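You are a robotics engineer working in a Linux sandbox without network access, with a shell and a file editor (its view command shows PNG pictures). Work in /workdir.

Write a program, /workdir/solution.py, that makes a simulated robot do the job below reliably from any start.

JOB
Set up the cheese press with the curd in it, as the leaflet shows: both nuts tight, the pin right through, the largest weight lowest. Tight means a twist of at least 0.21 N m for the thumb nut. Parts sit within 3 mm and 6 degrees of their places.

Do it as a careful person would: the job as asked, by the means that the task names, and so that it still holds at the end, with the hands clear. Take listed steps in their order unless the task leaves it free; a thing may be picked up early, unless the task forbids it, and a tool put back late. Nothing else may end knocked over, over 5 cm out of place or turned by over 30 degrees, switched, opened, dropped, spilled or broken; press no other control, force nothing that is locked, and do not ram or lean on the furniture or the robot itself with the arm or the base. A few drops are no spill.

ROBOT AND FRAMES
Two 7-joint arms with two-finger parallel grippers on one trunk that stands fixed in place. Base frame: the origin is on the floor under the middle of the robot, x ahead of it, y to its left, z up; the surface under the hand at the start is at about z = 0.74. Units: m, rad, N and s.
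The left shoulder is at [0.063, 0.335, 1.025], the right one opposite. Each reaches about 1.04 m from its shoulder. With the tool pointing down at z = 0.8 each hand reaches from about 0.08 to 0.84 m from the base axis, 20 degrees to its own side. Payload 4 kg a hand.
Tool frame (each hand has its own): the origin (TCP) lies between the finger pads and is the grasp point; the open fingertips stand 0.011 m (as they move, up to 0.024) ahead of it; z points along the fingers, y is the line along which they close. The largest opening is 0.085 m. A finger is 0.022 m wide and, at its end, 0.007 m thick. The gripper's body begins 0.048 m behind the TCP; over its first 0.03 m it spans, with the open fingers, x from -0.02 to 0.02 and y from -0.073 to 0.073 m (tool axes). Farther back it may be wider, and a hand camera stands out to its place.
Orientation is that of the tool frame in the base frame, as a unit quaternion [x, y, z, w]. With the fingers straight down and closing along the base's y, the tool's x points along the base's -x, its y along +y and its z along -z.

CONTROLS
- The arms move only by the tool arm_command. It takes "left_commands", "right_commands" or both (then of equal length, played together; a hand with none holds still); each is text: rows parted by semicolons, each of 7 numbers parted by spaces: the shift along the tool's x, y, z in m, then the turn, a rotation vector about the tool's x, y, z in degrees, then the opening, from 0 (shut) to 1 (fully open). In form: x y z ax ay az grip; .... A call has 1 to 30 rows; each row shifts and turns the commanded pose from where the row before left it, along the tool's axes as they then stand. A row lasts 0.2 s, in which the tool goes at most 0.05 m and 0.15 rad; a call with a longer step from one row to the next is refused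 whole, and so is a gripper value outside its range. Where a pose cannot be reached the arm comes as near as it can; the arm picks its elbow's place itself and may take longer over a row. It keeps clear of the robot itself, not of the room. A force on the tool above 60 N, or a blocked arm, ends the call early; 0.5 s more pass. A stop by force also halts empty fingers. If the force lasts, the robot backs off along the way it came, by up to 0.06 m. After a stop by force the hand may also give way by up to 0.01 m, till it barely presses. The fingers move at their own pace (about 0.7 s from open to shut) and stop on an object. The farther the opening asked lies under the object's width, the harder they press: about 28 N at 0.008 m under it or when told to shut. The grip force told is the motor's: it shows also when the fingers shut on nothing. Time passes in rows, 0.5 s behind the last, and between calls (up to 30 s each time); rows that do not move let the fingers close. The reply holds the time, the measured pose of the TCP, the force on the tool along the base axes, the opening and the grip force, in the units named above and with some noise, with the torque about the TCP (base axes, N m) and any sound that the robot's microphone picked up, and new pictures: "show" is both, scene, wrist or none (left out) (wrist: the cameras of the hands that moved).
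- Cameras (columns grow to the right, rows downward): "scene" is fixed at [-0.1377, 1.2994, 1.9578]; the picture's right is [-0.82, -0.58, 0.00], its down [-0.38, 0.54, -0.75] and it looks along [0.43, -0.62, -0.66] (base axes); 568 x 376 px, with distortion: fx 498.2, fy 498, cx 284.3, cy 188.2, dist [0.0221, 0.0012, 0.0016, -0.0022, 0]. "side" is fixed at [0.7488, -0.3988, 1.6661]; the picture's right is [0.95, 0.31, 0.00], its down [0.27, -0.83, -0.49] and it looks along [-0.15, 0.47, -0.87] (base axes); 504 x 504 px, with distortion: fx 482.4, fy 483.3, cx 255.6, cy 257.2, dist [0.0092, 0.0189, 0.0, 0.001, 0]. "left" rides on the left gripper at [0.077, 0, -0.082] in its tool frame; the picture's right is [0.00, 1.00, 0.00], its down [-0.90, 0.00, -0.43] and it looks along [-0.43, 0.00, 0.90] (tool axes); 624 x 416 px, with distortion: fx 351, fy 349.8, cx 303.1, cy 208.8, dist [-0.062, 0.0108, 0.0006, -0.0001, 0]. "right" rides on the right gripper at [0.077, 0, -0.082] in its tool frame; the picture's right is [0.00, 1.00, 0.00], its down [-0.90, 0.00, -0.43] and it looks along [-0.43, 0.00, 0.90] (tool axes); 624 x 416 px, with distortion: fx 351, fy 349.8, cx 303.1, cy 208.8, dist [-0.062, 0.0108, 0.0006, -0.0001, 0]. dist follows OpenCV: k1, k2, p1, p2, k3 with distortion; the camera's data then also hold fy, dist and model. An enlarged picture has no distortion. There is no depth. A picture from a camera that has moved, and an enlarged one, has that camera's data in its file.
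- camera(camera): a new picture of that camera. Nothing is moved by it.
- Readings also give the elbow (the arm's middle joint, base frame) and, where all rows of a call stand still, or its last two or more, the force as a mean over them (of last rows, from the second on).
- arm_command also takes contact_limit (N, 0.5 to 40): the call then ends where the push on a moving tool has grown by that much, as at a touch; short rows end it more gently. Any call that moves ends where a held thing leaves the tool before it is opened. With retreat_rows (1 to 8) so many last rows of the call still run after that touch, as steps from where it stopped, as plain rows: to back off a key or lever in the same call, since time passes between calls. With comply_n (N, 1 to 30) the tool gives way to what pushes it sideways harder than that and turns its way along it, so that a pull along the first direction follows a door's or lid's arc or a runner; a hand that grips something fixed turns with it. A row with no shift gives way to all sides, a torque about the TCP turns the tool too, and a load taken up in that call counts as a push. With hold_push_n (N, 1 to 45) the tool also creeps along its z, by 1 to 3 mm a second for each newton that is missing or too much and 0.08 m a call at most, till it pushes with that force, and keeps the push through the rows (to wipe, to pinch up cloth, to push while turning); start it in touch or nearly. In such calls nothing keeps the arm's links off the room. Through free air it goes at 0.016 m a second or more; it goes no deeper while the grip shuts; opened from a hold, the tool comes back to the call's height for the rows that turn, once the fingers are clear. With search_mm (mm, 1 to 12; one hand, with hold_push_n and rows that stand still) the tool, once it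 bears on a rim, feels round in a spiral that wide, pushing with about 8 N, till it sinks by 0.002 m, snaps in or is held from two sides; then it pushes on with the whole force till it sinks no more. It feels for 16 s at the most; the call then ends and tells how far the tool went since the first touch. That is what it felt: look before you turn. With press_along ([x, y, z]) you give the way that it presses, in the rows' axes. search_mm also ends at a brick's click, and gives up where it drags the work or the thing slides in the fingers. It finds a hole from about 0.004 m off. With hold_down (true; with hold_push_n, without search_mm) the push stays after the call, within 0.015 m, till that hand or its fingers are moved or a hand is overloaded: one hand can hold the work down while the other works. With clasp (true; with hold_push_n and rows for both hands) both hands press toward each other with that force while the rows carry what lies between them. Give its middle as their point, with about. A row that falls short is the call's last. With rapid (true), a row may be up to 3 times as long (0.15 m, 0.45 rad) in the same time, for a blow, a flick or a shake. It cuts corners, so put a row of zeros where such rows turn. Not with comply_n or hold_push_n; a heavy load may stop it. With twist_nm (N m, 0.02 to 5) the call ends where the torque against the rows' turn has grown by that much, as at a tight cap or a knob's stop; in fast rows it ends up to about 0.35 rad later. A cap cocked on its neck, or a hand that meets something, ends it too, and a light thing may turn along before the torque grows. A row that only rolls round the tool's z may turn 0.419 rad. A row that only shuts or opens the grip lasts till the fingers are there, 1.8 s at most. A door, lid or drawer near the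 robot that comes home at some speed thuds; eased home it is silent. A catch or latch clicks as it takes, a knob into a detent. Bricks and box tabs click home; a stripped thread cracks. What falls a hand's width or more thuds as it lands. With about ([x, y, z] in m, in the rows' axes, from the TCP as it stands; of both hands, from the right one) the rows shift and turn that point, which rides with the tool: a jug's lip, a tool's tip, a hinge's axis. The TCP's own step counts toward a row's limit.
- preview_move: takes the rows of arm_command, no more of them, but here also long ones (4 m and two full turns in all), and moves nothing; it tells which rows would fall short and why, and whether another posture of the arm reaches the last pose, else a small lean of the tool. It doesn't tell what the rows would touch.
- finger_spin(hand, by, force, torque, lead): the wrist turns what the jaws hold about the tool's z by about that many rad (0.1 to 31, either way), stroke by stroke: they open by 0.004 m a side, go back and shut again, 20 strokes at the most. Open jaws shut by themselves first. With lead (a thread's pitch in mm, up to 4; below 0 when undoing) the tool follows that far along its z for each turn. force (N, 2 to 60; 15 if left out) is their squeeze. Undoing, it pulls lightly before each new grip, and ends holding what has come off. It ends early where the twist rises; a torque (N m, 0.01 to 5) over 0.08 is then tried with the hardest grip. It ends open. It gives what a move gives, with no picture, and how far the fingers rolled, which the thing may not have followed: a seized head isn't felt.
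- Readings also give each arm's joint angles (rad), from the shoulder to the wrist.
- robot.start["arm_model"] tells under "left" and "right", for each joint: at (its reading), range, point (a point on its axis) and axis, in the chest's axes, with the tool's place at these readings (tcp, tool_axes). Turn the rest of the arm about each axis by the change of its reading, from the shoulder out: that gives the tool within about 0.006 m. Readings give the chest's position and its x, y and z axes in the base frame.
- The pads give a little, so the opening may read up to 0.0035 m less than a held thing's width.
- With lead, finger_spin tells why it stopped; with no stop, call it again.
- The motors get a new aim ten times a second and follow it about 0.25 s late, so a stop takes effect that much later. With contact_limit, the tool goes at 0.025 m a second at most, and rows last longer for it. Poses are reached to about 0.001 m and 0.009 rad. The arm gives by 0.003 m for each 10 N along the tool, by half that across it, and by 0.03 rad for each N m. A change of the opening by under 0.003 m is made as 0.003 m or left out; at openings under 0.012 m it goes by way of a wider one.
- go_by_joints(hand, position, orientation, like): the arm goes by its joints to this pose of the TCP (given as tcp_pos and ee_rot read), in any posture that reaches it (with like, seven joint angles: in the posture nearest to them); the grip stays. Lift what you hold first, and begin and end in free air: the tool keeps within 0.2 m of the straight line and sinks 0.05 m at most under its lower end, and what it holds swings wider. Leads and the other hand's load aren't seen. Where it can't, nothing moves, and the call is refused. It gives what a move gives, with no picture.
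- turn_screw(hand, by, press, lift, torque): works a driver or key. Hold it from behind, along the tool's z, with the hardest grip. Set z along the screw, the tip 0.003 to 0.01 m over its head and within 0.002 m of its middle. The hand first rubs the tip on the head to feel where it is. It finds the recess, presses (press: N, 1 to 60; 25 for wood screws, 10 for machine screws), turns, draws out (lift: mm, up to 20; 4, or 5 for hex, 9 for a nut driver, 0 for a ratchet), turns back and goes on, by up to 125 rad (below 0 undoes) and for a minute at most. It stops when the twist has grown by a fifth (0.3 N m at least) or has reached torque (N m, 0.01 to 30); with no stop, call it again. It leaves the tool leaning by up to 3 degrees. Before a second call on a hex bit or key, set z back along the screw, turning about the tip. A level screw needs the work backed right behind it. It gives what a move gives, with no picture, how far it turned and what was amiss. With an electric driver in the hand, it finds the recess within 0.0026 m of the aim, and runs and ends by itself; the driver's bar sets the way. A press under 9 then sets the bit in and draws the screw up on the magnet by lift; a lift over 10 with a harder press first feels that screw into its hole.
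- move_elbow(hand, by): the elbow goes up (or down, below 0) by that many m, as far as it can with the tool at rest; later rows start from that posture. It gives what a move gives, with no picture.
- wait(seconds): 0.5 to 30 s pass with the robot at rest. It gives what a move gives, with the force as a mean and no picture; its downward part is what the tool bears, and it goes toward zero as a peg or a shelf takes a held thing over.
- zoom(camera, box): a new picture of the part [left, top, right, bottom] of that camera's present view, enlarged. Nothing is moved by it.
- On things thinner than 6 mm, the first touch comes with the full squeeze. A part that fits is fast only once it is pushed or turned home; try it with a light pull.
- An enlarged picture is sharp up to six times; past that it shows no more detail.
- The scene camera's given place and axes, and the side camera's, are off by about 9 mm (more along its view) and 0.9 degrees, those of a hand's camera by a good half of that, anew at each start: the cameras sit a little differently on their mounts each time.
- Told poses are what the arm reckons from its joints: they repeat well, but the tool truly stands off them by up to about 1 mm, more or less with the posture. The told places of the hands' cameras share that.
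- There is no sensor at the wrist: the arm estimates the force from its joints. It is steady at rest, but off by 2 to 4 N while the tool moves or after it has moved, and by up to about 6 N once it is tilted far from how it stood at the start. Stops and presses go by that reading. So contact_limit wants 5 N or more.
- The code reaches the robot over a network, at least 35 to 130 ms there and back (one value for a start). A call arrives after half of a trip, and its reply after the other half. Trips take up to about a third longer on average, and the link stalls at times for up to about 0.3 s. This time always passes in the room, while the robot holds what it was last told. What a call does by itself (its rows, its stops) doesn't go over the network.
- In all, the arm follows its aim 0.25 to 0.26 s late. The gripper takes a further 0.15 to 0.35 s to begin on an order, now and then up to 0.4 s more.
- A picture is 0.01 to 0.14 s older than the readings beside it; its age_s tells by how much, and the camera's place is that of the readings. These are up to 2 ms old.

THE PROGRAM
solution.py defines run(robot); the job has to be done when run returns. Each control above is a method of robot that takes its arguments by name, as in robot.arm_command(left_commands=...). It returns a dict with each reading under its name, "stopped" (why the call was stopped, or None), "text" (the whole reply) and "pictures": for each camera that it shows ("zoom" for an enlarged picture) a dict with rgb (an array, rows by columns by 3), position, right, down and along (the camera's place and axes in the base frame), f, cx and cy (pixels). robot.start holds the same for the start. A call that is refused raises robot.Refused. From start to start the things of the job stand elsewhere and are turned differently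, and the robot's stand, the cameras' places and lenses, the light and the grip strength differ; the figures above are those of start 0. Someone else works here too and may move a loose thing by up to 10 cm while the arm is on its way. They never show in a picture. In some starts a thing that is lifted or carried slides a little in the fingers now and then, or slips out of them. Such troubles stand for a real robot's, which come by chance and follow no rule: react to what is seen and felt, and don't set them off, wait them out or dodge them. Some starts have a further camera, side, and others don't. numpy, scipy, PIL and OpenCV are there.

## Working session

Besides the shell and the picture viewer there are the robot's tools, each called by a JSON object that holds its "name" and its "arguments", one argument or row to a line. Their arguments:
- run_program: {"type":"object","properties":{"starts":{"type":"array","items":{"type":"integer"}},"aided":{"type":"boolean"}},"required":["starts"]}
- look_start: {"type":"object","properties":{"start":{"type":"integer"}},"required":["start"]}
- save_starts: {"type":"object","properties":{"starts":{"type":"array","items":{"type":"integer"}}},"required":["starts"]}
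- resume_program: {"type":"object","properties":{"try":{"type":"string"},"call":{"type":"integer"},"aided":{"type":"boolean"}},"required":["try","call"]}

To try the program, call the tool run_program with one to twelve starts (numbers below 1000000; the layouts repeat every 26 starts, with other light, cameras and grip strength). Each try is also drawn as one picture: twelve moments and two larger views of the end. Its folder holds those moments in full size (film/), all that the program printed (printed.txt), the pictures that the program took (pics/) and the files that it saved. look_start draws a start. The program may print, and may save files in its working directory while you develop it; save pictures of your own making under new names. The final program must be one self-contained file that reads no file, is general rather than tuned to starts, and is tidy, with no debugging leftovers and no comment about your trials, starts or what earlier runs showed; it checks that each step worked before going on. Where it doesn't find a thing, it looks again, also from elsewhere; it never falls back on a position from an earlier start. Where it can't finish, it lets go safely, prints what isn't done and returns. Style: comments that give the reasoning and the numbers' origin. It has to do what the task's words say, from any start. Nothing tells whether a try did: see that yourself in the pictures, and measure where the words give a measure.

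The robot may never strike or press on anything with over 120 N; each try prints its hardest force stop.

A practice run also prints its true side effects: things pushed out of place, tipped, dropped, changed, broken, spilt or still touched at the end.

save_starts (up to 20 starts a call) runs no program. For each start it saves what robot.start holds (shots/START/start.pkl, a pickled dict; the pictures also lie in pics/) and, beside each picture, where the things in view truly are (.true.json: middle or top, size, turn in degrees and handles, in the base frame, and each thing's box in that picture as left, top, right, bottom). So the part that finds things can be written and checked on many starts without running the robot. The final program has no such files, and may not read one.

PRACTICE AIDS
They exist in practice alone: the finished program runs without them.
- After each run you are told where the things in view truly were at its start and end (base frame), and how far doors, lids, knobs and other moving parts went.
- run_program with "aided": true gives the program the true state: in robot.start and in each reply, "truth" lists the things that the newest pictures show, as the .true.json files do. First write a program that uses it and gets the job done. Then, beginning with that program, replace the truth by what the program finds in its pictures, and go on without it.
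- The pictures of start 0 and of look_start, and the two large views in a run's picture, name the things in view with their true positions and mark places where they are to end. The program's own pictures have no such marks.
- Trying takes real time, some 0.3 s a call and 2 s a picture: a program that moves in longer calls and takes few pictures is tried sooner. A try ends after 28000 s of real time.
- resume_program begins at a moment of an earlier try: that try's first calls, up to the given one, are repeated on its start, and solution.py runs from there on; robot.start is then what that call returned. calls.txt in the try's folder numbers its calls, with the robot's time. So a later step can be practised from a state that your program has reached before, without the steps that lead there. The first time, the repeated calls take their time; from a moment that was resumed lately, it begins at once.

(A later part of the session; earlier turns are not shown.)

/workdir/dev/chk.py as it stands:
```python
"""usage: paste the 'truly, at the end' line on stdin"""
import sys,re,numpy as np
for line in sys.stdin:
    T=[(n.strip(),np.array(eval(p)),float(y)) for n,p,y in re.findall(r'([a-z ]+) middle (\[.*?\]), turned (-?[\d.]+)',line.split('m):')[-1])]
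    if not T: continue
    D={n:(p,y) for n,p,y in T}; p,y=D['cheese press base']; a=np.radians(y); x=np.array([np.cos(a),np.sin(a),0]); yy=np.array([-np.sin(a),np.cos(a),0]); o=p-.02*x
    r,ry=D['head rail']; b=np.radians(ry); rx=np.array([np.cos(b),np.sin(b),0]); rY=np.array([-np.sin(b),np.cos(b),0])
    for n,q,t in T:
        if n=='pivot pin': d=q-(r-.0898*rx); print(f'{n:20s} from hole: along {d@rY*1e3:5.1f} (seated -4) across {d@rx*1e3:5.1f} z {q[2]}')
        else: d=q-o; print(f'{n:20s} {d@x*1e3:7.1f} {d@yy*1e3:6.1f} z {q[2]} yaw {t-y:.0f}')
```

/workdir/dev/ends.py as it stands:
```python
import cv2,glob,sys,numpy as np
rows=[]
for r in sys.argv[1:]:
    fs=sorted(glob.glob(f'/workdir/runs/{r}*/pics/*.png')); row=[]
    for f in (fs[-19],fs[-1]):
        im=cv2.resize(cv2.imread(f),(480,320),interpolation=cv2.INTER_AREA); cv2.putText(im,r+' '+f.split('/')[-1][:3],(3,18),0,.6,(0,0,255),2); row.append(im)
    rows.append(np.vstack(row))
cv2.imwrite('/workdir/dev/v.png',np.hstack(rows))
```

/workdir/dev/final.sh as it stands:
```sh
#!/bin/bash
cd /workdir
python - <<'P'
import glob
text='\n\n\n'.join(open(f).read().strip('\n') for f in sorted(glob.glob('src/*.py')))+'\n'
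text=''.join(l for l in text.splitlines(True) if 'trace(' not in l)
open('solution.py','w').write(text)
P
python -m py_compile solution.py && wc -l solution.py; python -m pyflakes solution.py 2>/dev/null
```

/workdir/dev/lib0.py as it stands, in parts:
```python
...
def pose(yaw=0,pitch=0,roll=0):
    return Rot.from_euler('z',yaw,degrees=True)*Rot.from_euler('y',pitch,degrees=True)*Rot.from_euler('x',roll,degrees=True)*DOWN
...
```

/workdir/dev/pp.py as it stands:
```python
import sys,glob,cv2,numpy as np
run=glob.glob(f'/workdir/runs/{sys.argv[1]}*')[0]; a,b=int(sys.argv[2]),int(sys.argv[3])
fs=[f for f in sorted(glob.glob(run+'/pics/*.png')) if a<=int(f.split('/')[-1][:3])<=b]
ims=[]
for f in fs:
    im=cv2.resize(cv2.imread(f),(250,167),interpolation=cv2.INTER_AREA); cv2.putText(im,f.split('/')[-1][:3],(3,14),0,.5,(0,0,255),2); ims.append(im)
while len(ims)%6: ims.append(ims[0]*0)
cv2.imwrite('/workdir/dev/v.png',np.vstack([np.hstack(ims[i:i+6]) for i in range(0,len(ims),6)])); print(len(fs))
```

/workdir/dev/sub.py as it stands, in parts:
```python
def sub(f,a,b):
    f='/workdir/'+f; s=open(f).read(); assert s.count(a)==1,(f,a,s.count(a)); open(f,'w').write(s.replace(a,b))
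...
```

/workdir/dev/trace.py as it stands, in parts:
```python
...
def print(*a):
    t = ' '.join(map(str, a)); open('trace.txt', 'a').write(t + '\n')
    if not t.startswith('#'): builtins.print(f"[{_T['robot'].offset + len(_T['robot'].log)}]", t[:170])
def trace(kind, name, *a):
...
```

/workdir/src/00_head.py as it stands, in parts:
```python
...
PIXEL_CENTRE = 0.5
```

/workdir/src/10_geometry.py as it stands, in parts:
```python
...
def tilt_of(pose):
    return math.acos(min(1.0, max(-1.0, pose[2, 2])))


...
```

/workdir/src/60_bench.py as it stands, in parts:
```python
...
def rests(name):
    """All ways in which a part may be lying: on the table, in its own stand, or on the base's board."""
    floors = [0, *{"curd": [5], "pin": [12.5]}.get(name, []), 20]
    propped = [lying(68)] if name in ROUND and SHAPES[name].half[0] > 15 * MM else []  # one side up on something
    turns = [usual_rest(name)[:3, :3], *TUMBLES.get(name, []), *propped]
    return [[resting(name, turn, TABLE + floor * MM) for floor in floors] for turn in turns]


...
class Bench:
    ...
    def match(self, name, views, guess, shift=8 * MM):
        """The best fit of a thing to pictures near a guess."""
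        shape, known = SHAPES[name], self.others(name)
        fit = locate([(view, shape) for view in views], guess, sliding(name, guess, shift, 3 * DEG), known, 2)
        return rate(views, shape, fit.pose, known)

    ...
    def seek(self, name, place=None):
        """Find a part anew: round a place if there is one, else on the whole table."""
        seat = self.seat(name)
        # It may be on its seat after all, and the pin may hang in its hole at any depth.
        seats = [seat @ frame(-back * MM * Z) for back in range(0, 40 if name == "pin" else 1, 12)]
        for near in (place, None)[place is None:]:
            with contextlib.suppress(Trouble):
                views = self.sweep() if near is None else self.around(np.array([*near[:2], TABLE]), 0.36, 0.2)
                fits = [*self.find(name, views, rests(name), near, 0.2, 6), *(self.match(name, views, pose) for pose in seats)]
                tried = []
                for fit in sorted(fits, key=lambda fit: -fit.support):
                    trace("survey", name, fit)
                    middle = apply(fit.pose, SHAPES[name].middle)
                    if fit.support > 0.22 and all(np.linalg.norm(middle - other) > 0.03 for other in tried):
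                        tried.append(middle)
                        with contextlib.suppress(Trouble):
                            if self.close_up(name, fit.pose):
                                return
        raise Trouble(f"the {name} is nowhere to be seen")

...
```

View /workdir/dev/v.png

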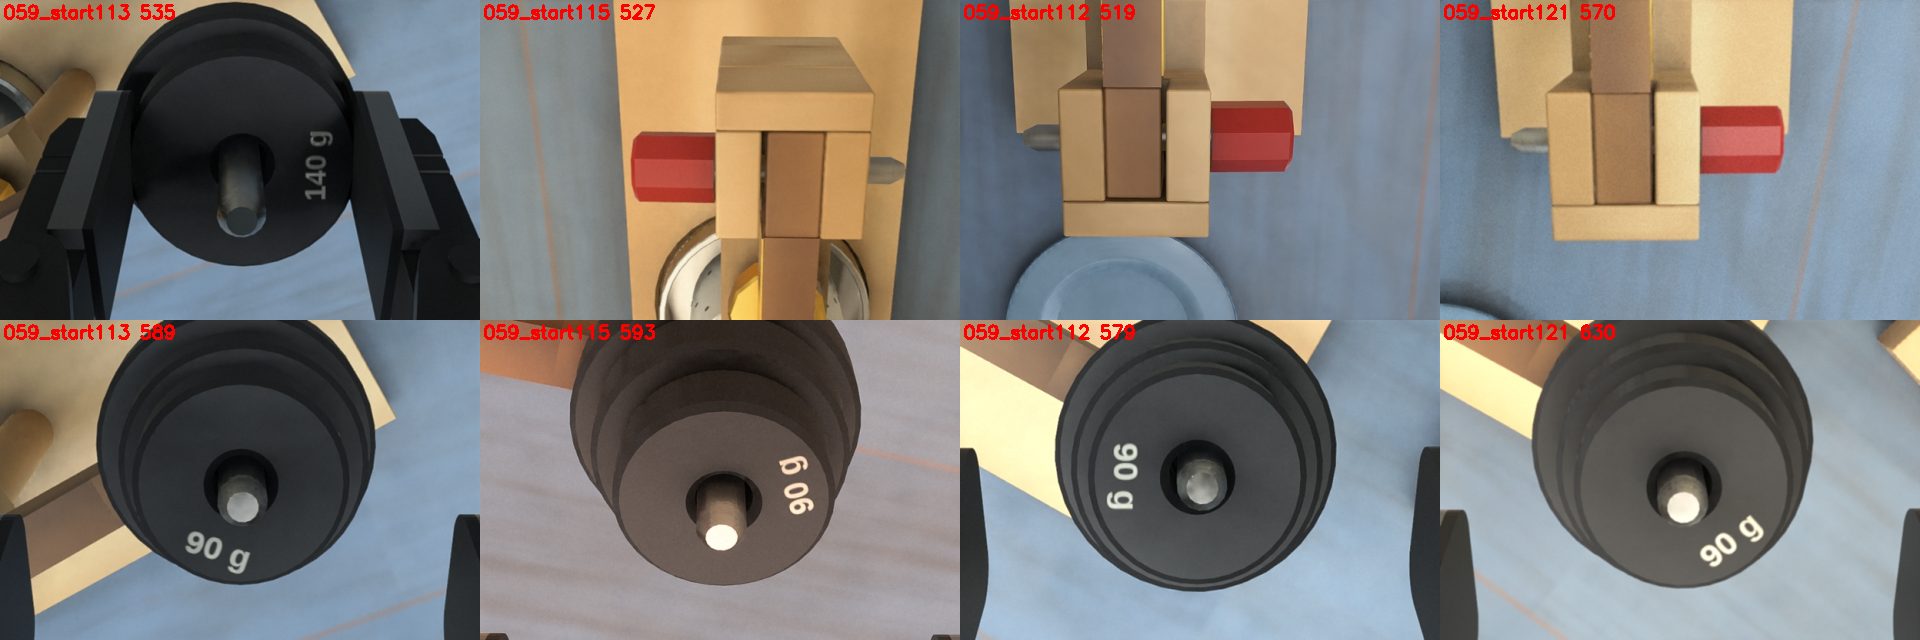

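```bash
cd /workdir && grep -n -i "trial\|start [0-9]\|layout\|debug\|pickle\|open(\|imwrite\|truth\|earlier run\|TODO" solution.py; python -m pyflakes solution.py 2>&1 | head; grep -n "print(" solution.py; python - <<'P'
import ast,re
src=open('/workdir/solution.py').read(); t=ast.parse(src)
names=[n.name for n in ast.walk(t) if isinstance(n,(ast.FunctionDef,ast.ClassDef))]+[g.id for n in t.body if isinstance(n,ast.Assign) for g in ast.walk(n.targets[0]) if isinstance(g,ast.Name)]
print('unused:',[n for n in names if len(re.findall(r'\b'+n+r'\b',src))<2])
P
sed -n 1,20p solution.py
```

```text
python3.13: No module named pyflakes
1636:    print(f"the {name} is hemmed in; drawing it out")
1817:        print(f"the {name} stuck short of its seat")
2038:            print(f"{trouble}; looking again")
2068:        print(f"{trouble}; not done: {', '.join(name for name in PARTS if name not in bench.press)}")
2070:        print("the cheese press is set up")
unused: ['tilt_of']
"""Set up the cheese press as its leaflet shows."""

import collections
import contextlib
import copy
import functools
import itertools
import math

import cv2
import numpy as np
from scipy import ndimage
from scipy.spatial import Delaunay, cKDTree
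from scipy.spatial.transform import Rotation

PIXEL_CENTRE = 0.5


# ---------------------------------------------------------------- frames
```

{"name": "run_program", "arguments": {
  "starts": [116,120,177]
}}

```text
start 116: the program ran to its end; ended at 1151 s after 557 calls; force stops 0; side effects: none; picture: runs/060_start116/film.png
truly, at the start (base frame, m): cheese press base middle [0.665, 0.034, 0.812], turned -94.0 degrees; whey dish middle [0.552, 0.328, 0.749], turned 132.0 degrees; cheese mould middle [0.858, 0.307, 0.769], turned 124.0 degrees; round of curd middle [0.719, 0.294, 0.766], turned -96.0 degrees; wooden follower middle [0.638, 0.449, 0.754], turned -105.0 degrees; head rail middle [0.434, 0.249, 0.772], turned -92.0 degrees; press plunger middle [0.772, 0.023, 0.771], turned -148.0 degrees; press arm middle [0.545, 0.041, 0.769], turned -88.0 degrees; pivot pin middle [0.634, -0.186, 0.747], turned 52.0 degrees; large iron weight middle [0.658, -0.379, 0.746], turned 125.0 degrees; middle iron weight middle [0.461, -0.063, 0.746], turned 130.0 degrees; small iron weight middle [0.481, -0.341, 0.746], turned 33.0 degrees; thumb nut middle [0.557, 0.476, 0.747], turned 37.0 degrees; thumb nut middle [0.563, -0.183, 0.747], turned 34.0 degrees; curd saucer middle [0.719, 0.294, 0.747], turned -96.0 degrees; pin holder middle [0.702, -0.21, 0.753], turned -90.0 degrees
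truly, at the end (base frame, m): cheese press base middle [0.666, 0.035, 0.812], turned -95.0 degrees; whey dish middle [0.667, 0.054, 0.764], turned 97.0 degrees; cheese mould middle [0.667, 0.054, 0.788], turned 119.0 degrees; round of curd middle [0.665, 0.053, 0.785], turned -110.0 degrees; wooden follower middle [0.666, 0.054, 0.82], turned -140.0 degrees; head rail middle [0.67, 0.082, 0.887], turned -95.0 degrees; press plunger middle [0.668, 0.055, 0.864], turned -152.0 degrees; press arm middle [0.667, 0.034, 0.924], turned -95.0 degrees; pivot pin middle [0.673, 0.171, 0.909], turned -95.0 degrees; large iron weight middle [0.656, -0.095, 0.91], turned 151.0 degrees; middle iron weight middle [0.657, -0.096, 0.923], turned 125.0 degrees; small iron weight middle [0.656, -0.095, 0.935], turned 56.0 degrees; thumb nut middle [0.673, 0.119, 0.876], turned -13.0 degrees; thumb nut middle [0.663, -0.009, 0.876], turned 25.0 degrees
the pin is not where it was; looking again
the cheese press is set up

start 120: the program ran to its end; ended at 943 s after 511 calls; force stops 0; side effects: none; picture: runs/060_start120/film.png
truly, at the start (base frame, m): cheese press base middle [0.597, -0.038, 0.812], turned -88.0 degrees; whey dish middle [0.499, 0.218, 0.749], turned -89.0 degrees; cheese mould middle [0.42, 0.424, 0.769], turned 158.0 degrees; round of curd middle [0.688, 0.242, 0.766], turned -98.0 degrees; wooden follower middle [0.662, 0.379, 0.754], turned -163.0 degrees; head rail middle [0.406, -0.121, 0.772], turned 98.0 degrees; press plunger middle [0.752, -0.065, 0.771], turned -58.0 degrees; press arm middle [0.48, -0.042, 0.769], turned -90.0 degrees; pivot pin middle [0.559, -0.329, 0.747], turned -111.0 degrees; large iron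 weight middle [0.519, -0.488, 0.746], turned -68.0 degrees; middle iron weight middle [0.498, -0.257, 0.746], turned -36.0 degrees; small iron weight middle [0.41, -0.432, 0.746], turned -101.0 degrees; thumb nut middle [0.371, 0.17, 0.747], turned -107.0 degrees; thumb nut middle [0.488, -0.338, 0.747], turned -67.0 degrees; pin holder middle [0.652, -0.31, 0.753], turned -90.0 degrees; curd saucer middle [0.688, 0.242, 0.747], turned -98.0 degrees
truly, at the end (base frame, m): cheese press base middle [0.598, -0.036, 0.812], turned -89.0 degrees; whey dish middle [0.597, -0.016, 0.764], turned -100.0 degrees; cheese mould middle [0.598, -0.016, 0.788], turned 115.0 degrees; round of curd middle [0.599, -0.014, 0.785], turned -128.0 degrees; wooden follower middle [0.598, -0.015, 0.82], turned 153.0 degrees; head rail middle [0.597, 0.011, 0.887], turned -89.0 degrees; press plunger middle [0.598, -0.016, 0.864], turned -42.0 degrees; press arm middle [0.598, -0.037, 0.924], turned -89.0 degrees; pivot pin middle [0.591, 0.1, 0.909], turned -89.0 degrees; large iron weight middle [0.601, -0.166, 0.91], turned -38.0 degrees; middle iron weight middle [0.602, -0.168, 0.923], turned -36.0 degrees; small iron weight middle [0.602, -0.168, 0.935], turned -71.0 degrees; thumb nut middle [0.596, 0.048, 0.876], turned -163.0 degrees; thumb nut middle [0.599, -0.08, 0.876], turned -59.0 degrees; pin holder middle [0.652, -0.31, 0.753], turned -90.0 degrees
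the cheese press is set up

start 177: the program ran to its end; ended at 1220 s after 596 calls; force stops 0; side effects: none; picture: runs/060_start177/film.png
truly, at the start (base frame, m): cheese press base middle [0.721, 0.107, 0.812], turned -98.0 degrees; whey dish middle [0.601, 0.407, 0.749], turned 69.0 degrees; cheese mould middle [0.596, 0.526, 0.769], turned -165.0 degrees; round of curd middle [0.743, 0.359, 0.766], turned -100.0 degrees; wooden follower middle [0.732, 0.487, 0.754], turned -90.0 degrees; head rail middle [0.52, 0.195, 0.772], turned 85.0 degrees; press plunger middle [0.657, -0.106, 0.771], turned 33.0 degrees; press arm middle [0.594, 0.106, 0.769], turned -86.0 degrees; pivot pin middle [0.658, -0.17, 0.747], turned -11.0 degrees; large iron weight middle [0.721, -0.388, 0.746], turned 105.0 degrees; middle iron weight middle [0.597, -0.148, 0.746], turned -13.0 degrees; small iron weight middle [0.579, -0.216, 0.746], turned 55.0 degrees; thumb nut middle [0.492, 0.352, 0.747], turned -14.0 degrees; thumb nut middle [0.472, -0.022, 0.747], turned 51.0 degrees; curd saucer middle [0.743, 0.359, 0.747], turned -100.0 degrees; pin holder middle [0.752, -0.16, 0.753], turned -90.0 degrees
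truly, at the end (base frame, m): cheese press base middle [0.722, 0.107, 0.812], turned -99.0 degrees; whey dish middle [0.726, 0.127, 0.764], turned 45.0 degrees; cheese mould middle [0.727, 0.126, 0.788], turned 155.0 degrees; round of curd middle [0.729, 0.126, 0.785], turned -125.0 degrees; wooden follower middle [0.727, 0.127, 0.82], turned -113.0 degrees; head rail middle [0.73, 0.154, 0.887], turned -99.0 degrees; press plunger middle [0.726, 0.127, 0.864], turned 54.0 degrees; press arm middle [0.723, 0.107, 0.924], turned -99.0 degrees; pivot pin middle [0.739, 0.243, 0.909], turned -99.0 degrees; large iron weight middle [0.703, -0.021, 0.91], turned 141.0 degrees; middle iron weight middle [0.703, -0.022, 0.923], turned -7.0 degrees; small iron weight middle [0.704, -0.022, 0.935], turned 59.0 degrees; thumb nut middle [0.734, 0.19, 0.876], turned -45.0 degrees; thumb nut middle [0.715, 0.064, 0.876], turned 53.0 degrees
the follower stuck short of its seat
the arm does not lie at the back of its fork; looking again
the cheese press is set up
```

```bash
cd /workdir && cmp solution.py /tmp/final_v3.py && python dev/chk.py <<'E'
m): cheese press base middle [0.666, 0.035, 0.812], turned -95.0 degrees; whey dish middle [0.667, 0.054, 0.764], turned 97.0 degrees; cheese mould middle [0.667, 0.054, 0.788], turned 119.0 degrees; round of curd middle [0.665, 0.053, 0.785], turned -110.0 degrees; wooden follower middle [0.666, 0.054, 0.82], turned -140.0 degrees; head rail middle [0.67, 0.082, 0.887], turned -95.0 degrees; press plunger middle [0.668, 0.055, 0.864], turned -152.0 degrees; press arm middle [0.667, 0.034, 0.924], turned -95.0 degrees; pivot pin middle [0.673, 0.171, 0.909], turned -95.0 degrees; large iron weight middle [0.656, -0.095, 0.91], turned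 151.0 degrees; middle iron weight middle [0.657, -0.096, 0.923], turned 125.0 degrees; small iron weight middle [0.656, -0.095, 0.935], turned 56.0 degrees; thumb nut middle [0.673, 0.119, 0.876], turned -13.0 degrees; thumb nut middle [0.663, -0.009, 0.876], turned 25.0 degrees
m): cheese press base middle [0.598, -0.036, 0.812], turned -89.0 degrees; whey dish middle [0.597, -0.016, 0.764], turned -100.0 degrees; cheese mould middle [0.598, -0.016, 0.788], turned 115.0 degrees; round of curd middle [0.599, -0.014, 0.785], turned -128.0 degrees; wooden follower middle [0.598, -0.015, 0.82], turned 153.0 degrees; head rail middle [0.597, 0.011, 0.887], turned -89.0 degrees; press plunger middle [0.598, -0.016, 0.864], turned -42.0 degrees; press arm middle [0.598, -0.037, 0.924], turned -89.0 degrees; pivot pin middle [0.591, 0.1, 0.909], turned -89.0 degrees; large iron weight middle [0.601, -0.166, 0.91], turned -38.0 degrees; middle iron weight middle [0.602, -0.168, 0.923], turned -36.0 degrees; small iron weight middle [0.602, -0.168, 0.935], turned -71.0 degrees; thumb nut middle [0.596, 0.048, 0.876], turned -163.0 degrees; thumb nut middle [0.599, -0.08, 0.876], turned -59.0 degrees
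m): cheese press base middle [0.722, 0.107, 0.812], turned -99.0 degrees; whey dish middle [0.726, 0.127, 0.764], turned 45.0 degrees; cheese mould middle [0.727, 0.126, 0.788], turned 155.0 degrees; round of curd middle [0.729, 0.126, 0.785], turned -125.0 degrees; wooden follower middle [0.727, 0.127, 0.82], turned -113.0 degrees; head rail middle [0.73, 0.154, 0.887], turned -99.0 degrees; press plunger middle [0.726, 0.127, 0.864], turned 54.0 degrees; press arm middle [0.723, 0.107, 0.924], turned -99.0 degrees; pivot pin middle [0.739, 0.243, 0.909], turned -99.0 degrees; large iron weight middle [0.703, -0.021, 0.91], turned 141.0 degrees; middle iron weight middle [0.703, -0.022, 0.923], turned -7.0 degrees; small iron weight middle [0.704, -0.022, 0.935], turned 59.0 degrees; thumb nut middle [0.734, 0.19, 0.876], turned -45.0 degrees; thumb nut middle [0.715, 0.064, 0.876], turned 53.0 degrees
E
python dev/ends.py 060_start116 060_start120 060_start177; grep -n -B3 -A5 "def tilt_of" solution.py; grep -n "PIXEL_CENTRE" solution.py; cat runs/058*/printed.txt runs/059*/printed.txt runs/060*/printed.txt
```

```text
cheese press base       20.0    0.0 z 0.812 yaw 0
whey dish                1.0   -0.7 z 0.764 yaw 192
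cheese mould             1.0   -0.7 z 0.788 yaw 214
round of curd            2.2   -2.6 z 0.785 yaw -15
wooden follower          1.1   -1.7 z 0.82 yaw -45
head rail              -27.2   -0.1 z 0.887 yaw 0
press plunger           -0.1    0.2 z 0.864 yaw -57
press arm               20.9    1.1 z 0.924 yaw 0
pivot pin            from hole: along  -4.8 (seated -4) across   0.9 z 0.909
large iron weight      150.4    1.4 z 0.91 yaw 246
middle iron weight     151.3    2.5 z 0.923 yaw 220
small iron weight      150.4    1.4 z 0.935 yaw 151
thumb nut              -64.3   -0.3 z 0.876 yaw 82
thumb nut               64.1    0.8 z 0.876 yaw 120
cheese press base       20.0    0.0 z 0.812 yaw 0
whey dish               -0.0   -0.7 z 0.764 yaw -11
cheese mould             0.0    0.3 z 0.788 yaw 204
round of curd           -2.0    1.4 z 0.785 yaw -39
wooden follower         -1.0    0.4 z 0.82 yaw 242
head rail              -27.0   -0.2 z 0.887 yaw 0
press plunger            0.0    0.3 z 0.864 yaw 47
press arm               21.0   -0.0 z 0.924 yaw 0
pivot pin            from hole: along  -4.4 (seated -4) across   0.7 z 0.909
large iron weight      150.0    0.7 z 0.91 yaw 51
middle iron weight     152.0    1.7 z 0.923 yaw 53
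small iron weight      152.0    1.7 z 0.935 yaw 18
thumb nut              -64.0   -0.5 z 0.876 yaw -74
thumb nut               64.0    0.2 z 0.876 yaw 30
cheese press base       20.0    0.0 z 0.812 yaw 0
whey dish               -0.4    0.8 z 0.764 yaw 144
cheese mould             0.5    2.0 z 0.788 yaw 254
round of curd            0.1    3.9 z 0.785 yaw -26
wooden follower         -0.5    1.8 z 0.82 yaw -14
head rail              -27.7    0.5 z 0.887 yaw 0
press plunger           -0.4    0.8 z 0.864 yaw 153
press arm               19.8    1.0 z 0.924 yaw 0
pivot pin            from hole: along  -5.0 (seated -4) across   0.5 z 0.909
large iron weight      149.4    1.3 z 0.91 yaw 240
middle iron weight     150.4    1.4 z 0.923 yaw 92
small iron weight      150.2    2.4 z 0.935 yaw 158
thumb nut              -63.9   -1.1 z 0.876 yaw 54
thumb nut               63.6   -0.2 z 0.876 yaw 152
56-    return math.atan2(pose[1, 0], pose[0, 0])
57-
58-
59:def tilt_of(pose):
60-    return math.acos(min(1.0, max(-1.0, pose[2, 2])))
61-
62-
63-def upright(pose):
64-    """Whether a thing's z is within about 5 degrees of the vertical, either way up."""
16:PIXEL_CENTRE = 0.5
462:        self.centre = np.array([picture["cx"], picture["cy"]], float) - PIXEL_CENTRE
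the left hand lost what it held; looking again
the second nut stuck short of its seat
the second nut stuck short of its seat
the cheese press is set up
the arm is not where it was; looking again
the cheese press is set up
the arm does not lie at the back of its fork; looking again
the cheese press is set up
the cheese press is set up
the first nut stuck short of its seat
the left hand lost what it held; looking again
the cheese press is set up
the mould is not where it was; looking again
the rail stuck short of its seat
the cheese press is set up
the cheese press is set up
the pin is not where it was; looking again
the cheese press is set up
the cheese press is set up
the follower stuck short of its seat
the arm does not lie at the back of its fork; looking again
the cheese press is set up
```

View /workdir/dev/v.png

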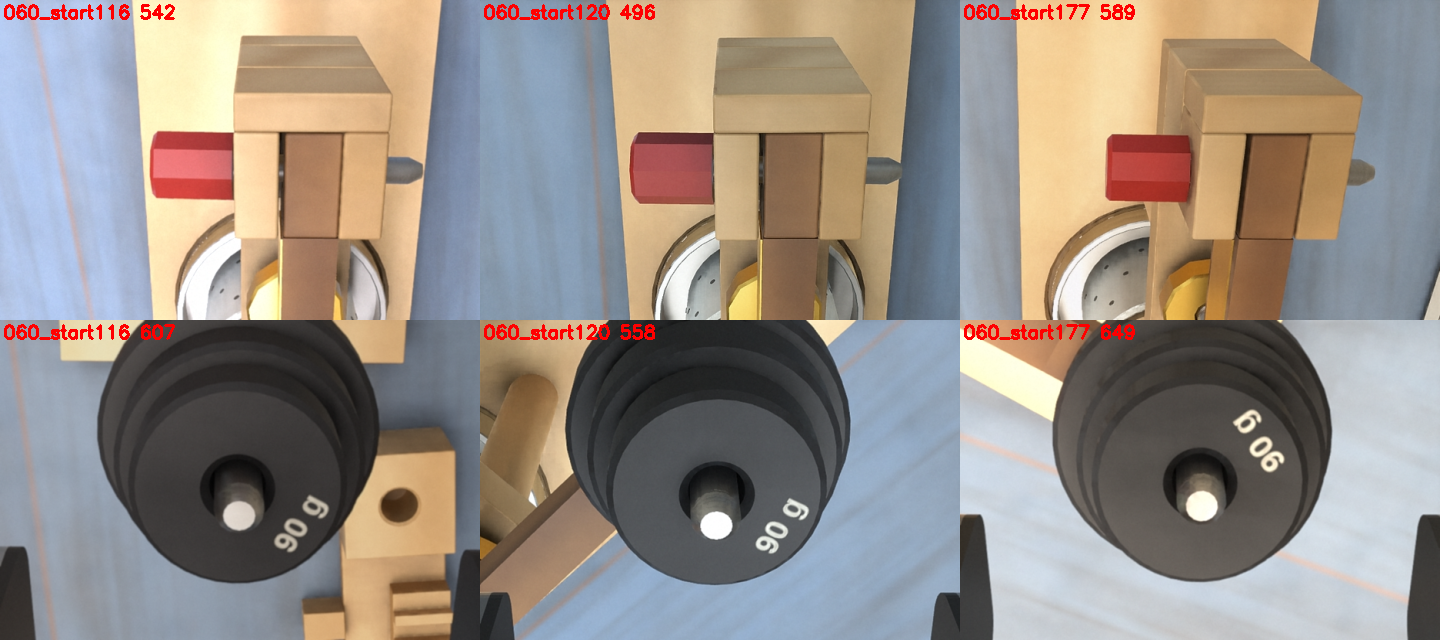

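```bash
cd /workdir && python - <<'P'
exec(open('dev/sub.py').read())
t='''def tilt_of(pose):
    return math.acos(min(1.0, max(-1.0, pose[2, 2])))


'''
sub('src/10_geometry.py',t,'')
open('dev/trace.py','a').write('\n\n'+t)
sub('src/00_head.py','\nPIXEL_CENTRE = 0.5\n','')
sub('src/30_vision.py',', float) - PIXEL_CENTRE',", float) - 0.5  # counted from the first pixel's middle")
sub('src/60_bench.py','''rests(name), near, 0.2, 6), *(self.match(name, views, pose) for pose in seats)]''','''rests(name), near, 0.2, 6),
                        *(self.match(name, views, pose) for pose in seats)]''')
P
dev/final.sh; diff /tmp/final_v3.py solution.py; cp solution.py /tmp/final_v4.py
python - <<'P'
import glob,cv2,numpy as np
rows=[]
for r in ('058_start107','059_start113'):
    fs=sorted(glob.glob(f'runs/{r}/pics/*.png')); print(r,' '.join(f.split('/')[-1][:3] for f in fs))
P
python dev/pp.py 059_start113 534 580; cp dev/v.png dev/v1.png; python dev/pp.py 058_start107 25 190
```

```text
2068 solution.py
16,17d15
< PIXEL_CENTRE = 0.5
< 
59,62d56
< def tilt_of(pose):
<     return math.acos(min(1.0, max(-1.0, pose[2, 2])))
< 
< 
462c456
<         self.centre = np.array([picture["cx"], picture["cy"]], float) - PIXEL_CENTRE
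---
>         self.centre = np.array([picture["cx"], picture["cy"]], float) - 0.5  # counted from the first pixel's middle
1418c1412,1413
<                 fits = [*self.find(name, views, rests(name), near, 0.2, 6), *(self.match(name, views, pose) for pose in seats)]
---
>                 fits = [*self.find(name, views, rests(name), near, 0.2, 6),
>                         *(self.match(name, views, pose) for pose in seats)]
058_start107 000 000 000 000 001 002 006 007 012 014 017 019 023 025 028 030 034 036 039 041 045 048 050 053 058 061 067 069 074 077 081 083 089 091 097 101 104 106 122 124 126 129 131 133 136 138 140 144 146 157 159 167 170 173 175 181 183 186 189 194 196 201 204 211 214 219 221 226 228 232 238 245 252 259 266 273 279 283 292 301 311 320 329 339 344 346 348 350 353 355 361 363 370 373 375 379 382 384 387 395 401 406 412 417 422 428 433 436 451 465 475 477 479 481 484 486 491 493 496 499 504 506 511 513 518 522 524 526 528 532 534 539 545 547 549 553 555 560 562 568 570 572 574 576 578 579 583 611 615 617 622 624 629 632 636 638 643 645 651 654 657 659 665 667 670 673
059_start113 000 000 000 000 001 002 006 007 012 014 017 019 023 025 028 030 035 038 044 047 055 058 062 065 071 073 077 080 084 086 097 100 103 106 110 112 118 120 124 127 131 133 142 144 152 155 158 160 166 168 176 179 181 186 192 200 207 214 221 228 235 238 248 257 267 276 285 292 294 296 298 301 303 309 311 317 324 331 338 358 366 368 370 372 375 377 383 385 392 395 398 400 406 408 411 415 424 427 429 431 436 438 443 445 448 450 452 454 456 458 459 463 494 499 501 506 508 511 514 518 520 526 528 535 538 541 543 551 553 555 559 561 563 565 567 569 573 575 580 582 585 589
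16
46
```

View /workdir/dev/v1.png

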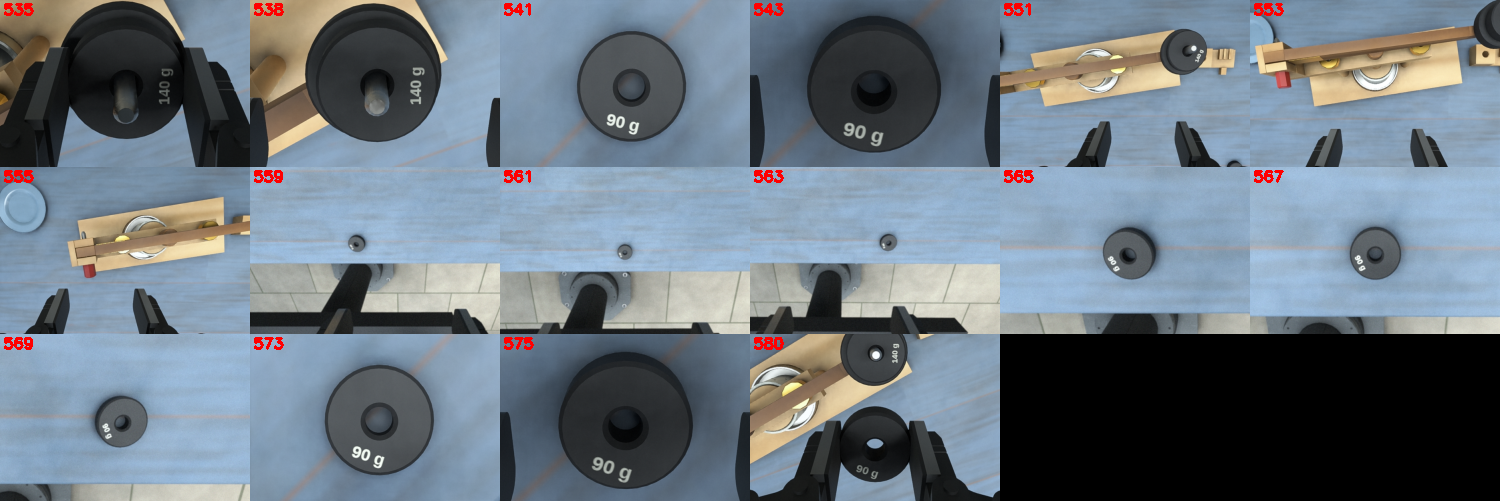

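View /workdir/dev/v.png

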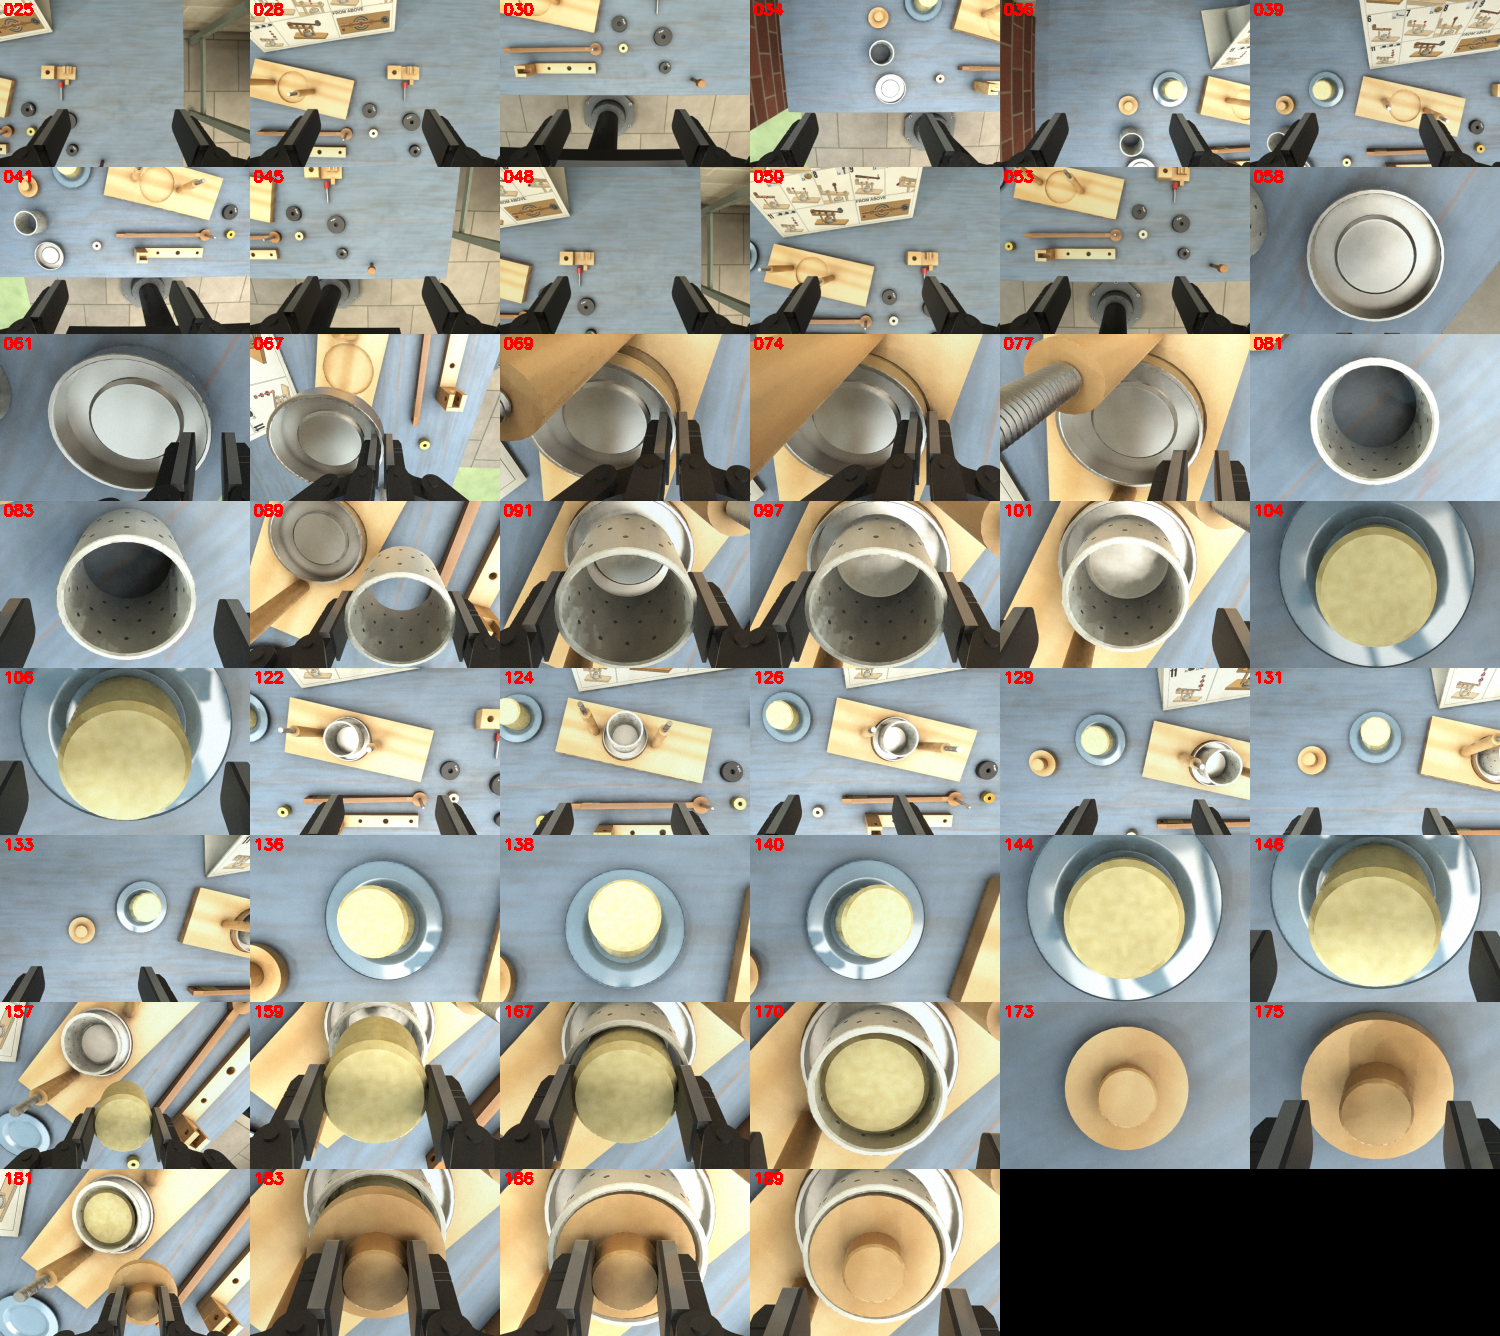

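{"name": "run_program", "arguments": {
  "starts": [117]
}}

```text
start 117: the program ran to its end; ended at 1066 s after 524 calls; force stops 0; side effects: none; picture: runs/061_start117/film.png
truly, at the start (base frame, m): cheese press base middle [0.744, 0.115, 0.812], turned -89.0 degrees; whey dish middle [0.688, 0.369, 0.749], turned -70.0 degrees; cheese mould middle [0.681, 0.533, 0.769], turned 125.0 degrees; round of curd middle [0.833, 0.384, 0.766], turned -84.0 degrees; wooden follower middle [0.581, 0.485, 0.754], turned 88.0 degrees; head rail middle [0.543, 0.189, 0.772], turned 80.0 degrees; press plunger middle [0.696, -0.186, 0.771], turned -12.0 degrees; press arm middle [0.623, 0.112, 0.769], turned -92.0 degrees; pivot pin middle [0.892, -0.189, 0.747], turned 154.0 degrees; large iron weight middle [0.747, -0.402, 0.746], turned -133.0 degrees; middle iron weight middle [0.72, -0.105, 0.746], turned 15.0 degrees; small iron weight middle [0.721, -0.278, 0.746], turned -168.0 degrees; thumb nut middle [0.588, 0.372, 0.747], turned 146.0 degrees; thumb nut middle [0.525, -0.079, 0.747], turned -89.0 degrees; curd saucer middle [0.833, 0.384, 0.747], turned -84.0 degrees
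truly, at the end (base frame, m): cheese press base middle [0.745, 0.116, 0.812], turned -90.0 degrees; whey dish middle [0.745, 0.136, 0.764], turned -86.0 degrees; cheese mould middle [0.745, 0.136, 0.788], turned 95.0 degrees; round of curd middle [0.744, 0.135, 0.785], turned -141.0 degrees; wooden follower middle [0.746, 0.137, 0.82], turned 58.0 degrees; head rail middle [0.745, 0.164, 0.887], turned -91.0 degrees; press plunger middle [0.745, 0.136, 0.864], turned 18.0 degrees; press arm middle [0.744, 0.116, 0.924], turned -91.0 degrees; pivot pin middle [0.742, 0.253, 0.909], turned -91.0 degrees; large iron weight middle [0.742, -0.013, 0.91], turned -102.0 degrees; middle iron weight middle [0.742, -0.015, 0.923], turned 14.0 degrees; small iron weight middle [0.741, -0.015, 0.935], turned -154.0 degrees; thumb nut middle [0.745, 0.2, 0.876], turned 113.0 degrees; thumb nut middle [0.745, 0.072, 0.876], turned -78.0 degrees
the cheese press is set up
```

```bash
cd /workdir && cmp solution.py /tmp/final_v4.py && echo same && python dev/chk.py <<'E'
m): cheese press base middle [0.745, 0.116, 0.812], turned -90.0 degrees; whey dish middle [0.745, 0.136, 0.764], turned -86.0 degrees; cheese mould middle [0.745, 0.136, 0.788], turned 95.0 degrees; round of curd middle [0.744, 0.135, 0.785], turned -141.0 degrees; wooden follower middle [0.746, 0.137, 0.82], turned 58.0 degrees; head rail middle [0.745, 0.164, 0.887], turned -91.0 degrees; press plunger middle [0.745, 0.136, 0.864], turned 18.0 degrees; press arm middle [0.744, 0.116, 0.924], turned -91.0 degrees; pivot pin middle [0.742, 0.253, 0.909], turned -91.0 degrees; large iron weight middle [0.742, -0.013, 0.91], turned -102.0 degrees; middle iron weight middle [0.742, -0.015, 0.923], turned 14.0 degrees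; small iron weight middle [0.741, -0.015, 0.935], turned -154.0 degrees; thumb nut middle [0.745, 0.2, 0.876], turned 113.0 degrees; thumb nut middle [0.745, 0.072, 0.876], turned -78.0 degrees
E
python dev/ends.py 061_start117
```

```text
same
cheese press base       20.0   -0.0 z 0.812 yaw 0
whey dish                0.0    0.0 z 0.764 yaw 4
cheese mould             0.0    0.0 z 0.788 yaw 185
round of curd            1.0   -1.0 z 0.785 yaw -51
wooden follower         -1.0    1.0 z 0.82 yaw 148
head rail              -28.0    0.0 z 0.887 yaw -1
press plunger            0.0    0.0 z 0.864 yaw 108
press arm               20.0   -1.0 z 0.924 yaw -1
pivot pin            from hole: along  -4.6 (seated -4) across   0.9 z 0.909
large iron weight      149.0   -3.0 z 0.91 yaw -12
middle iron weight     151.0   -3.0 z 0.923 yaw 104
small iron weight      151.0   -4.0 z 0.935 yaw -64
thumb nut              -64.0    0.0 z 0.876 yaw 203
thumb nut               64.0   -0.0 z 0.876 yaw 12
```

View /workdir/dev/v.png

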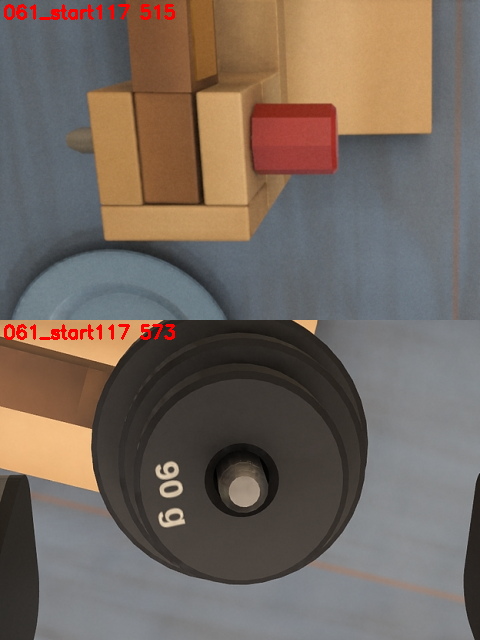

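```bash
cd /workdir && cmp solution.py /tmp/final_v4.py && echo "same as final build"; python3 -c "import ast;ast.parse(open('/workdir/solution.py').read());print('parses')"; wc -l solution.py
```

```text
same as final build
parses
2068 solution.py
```

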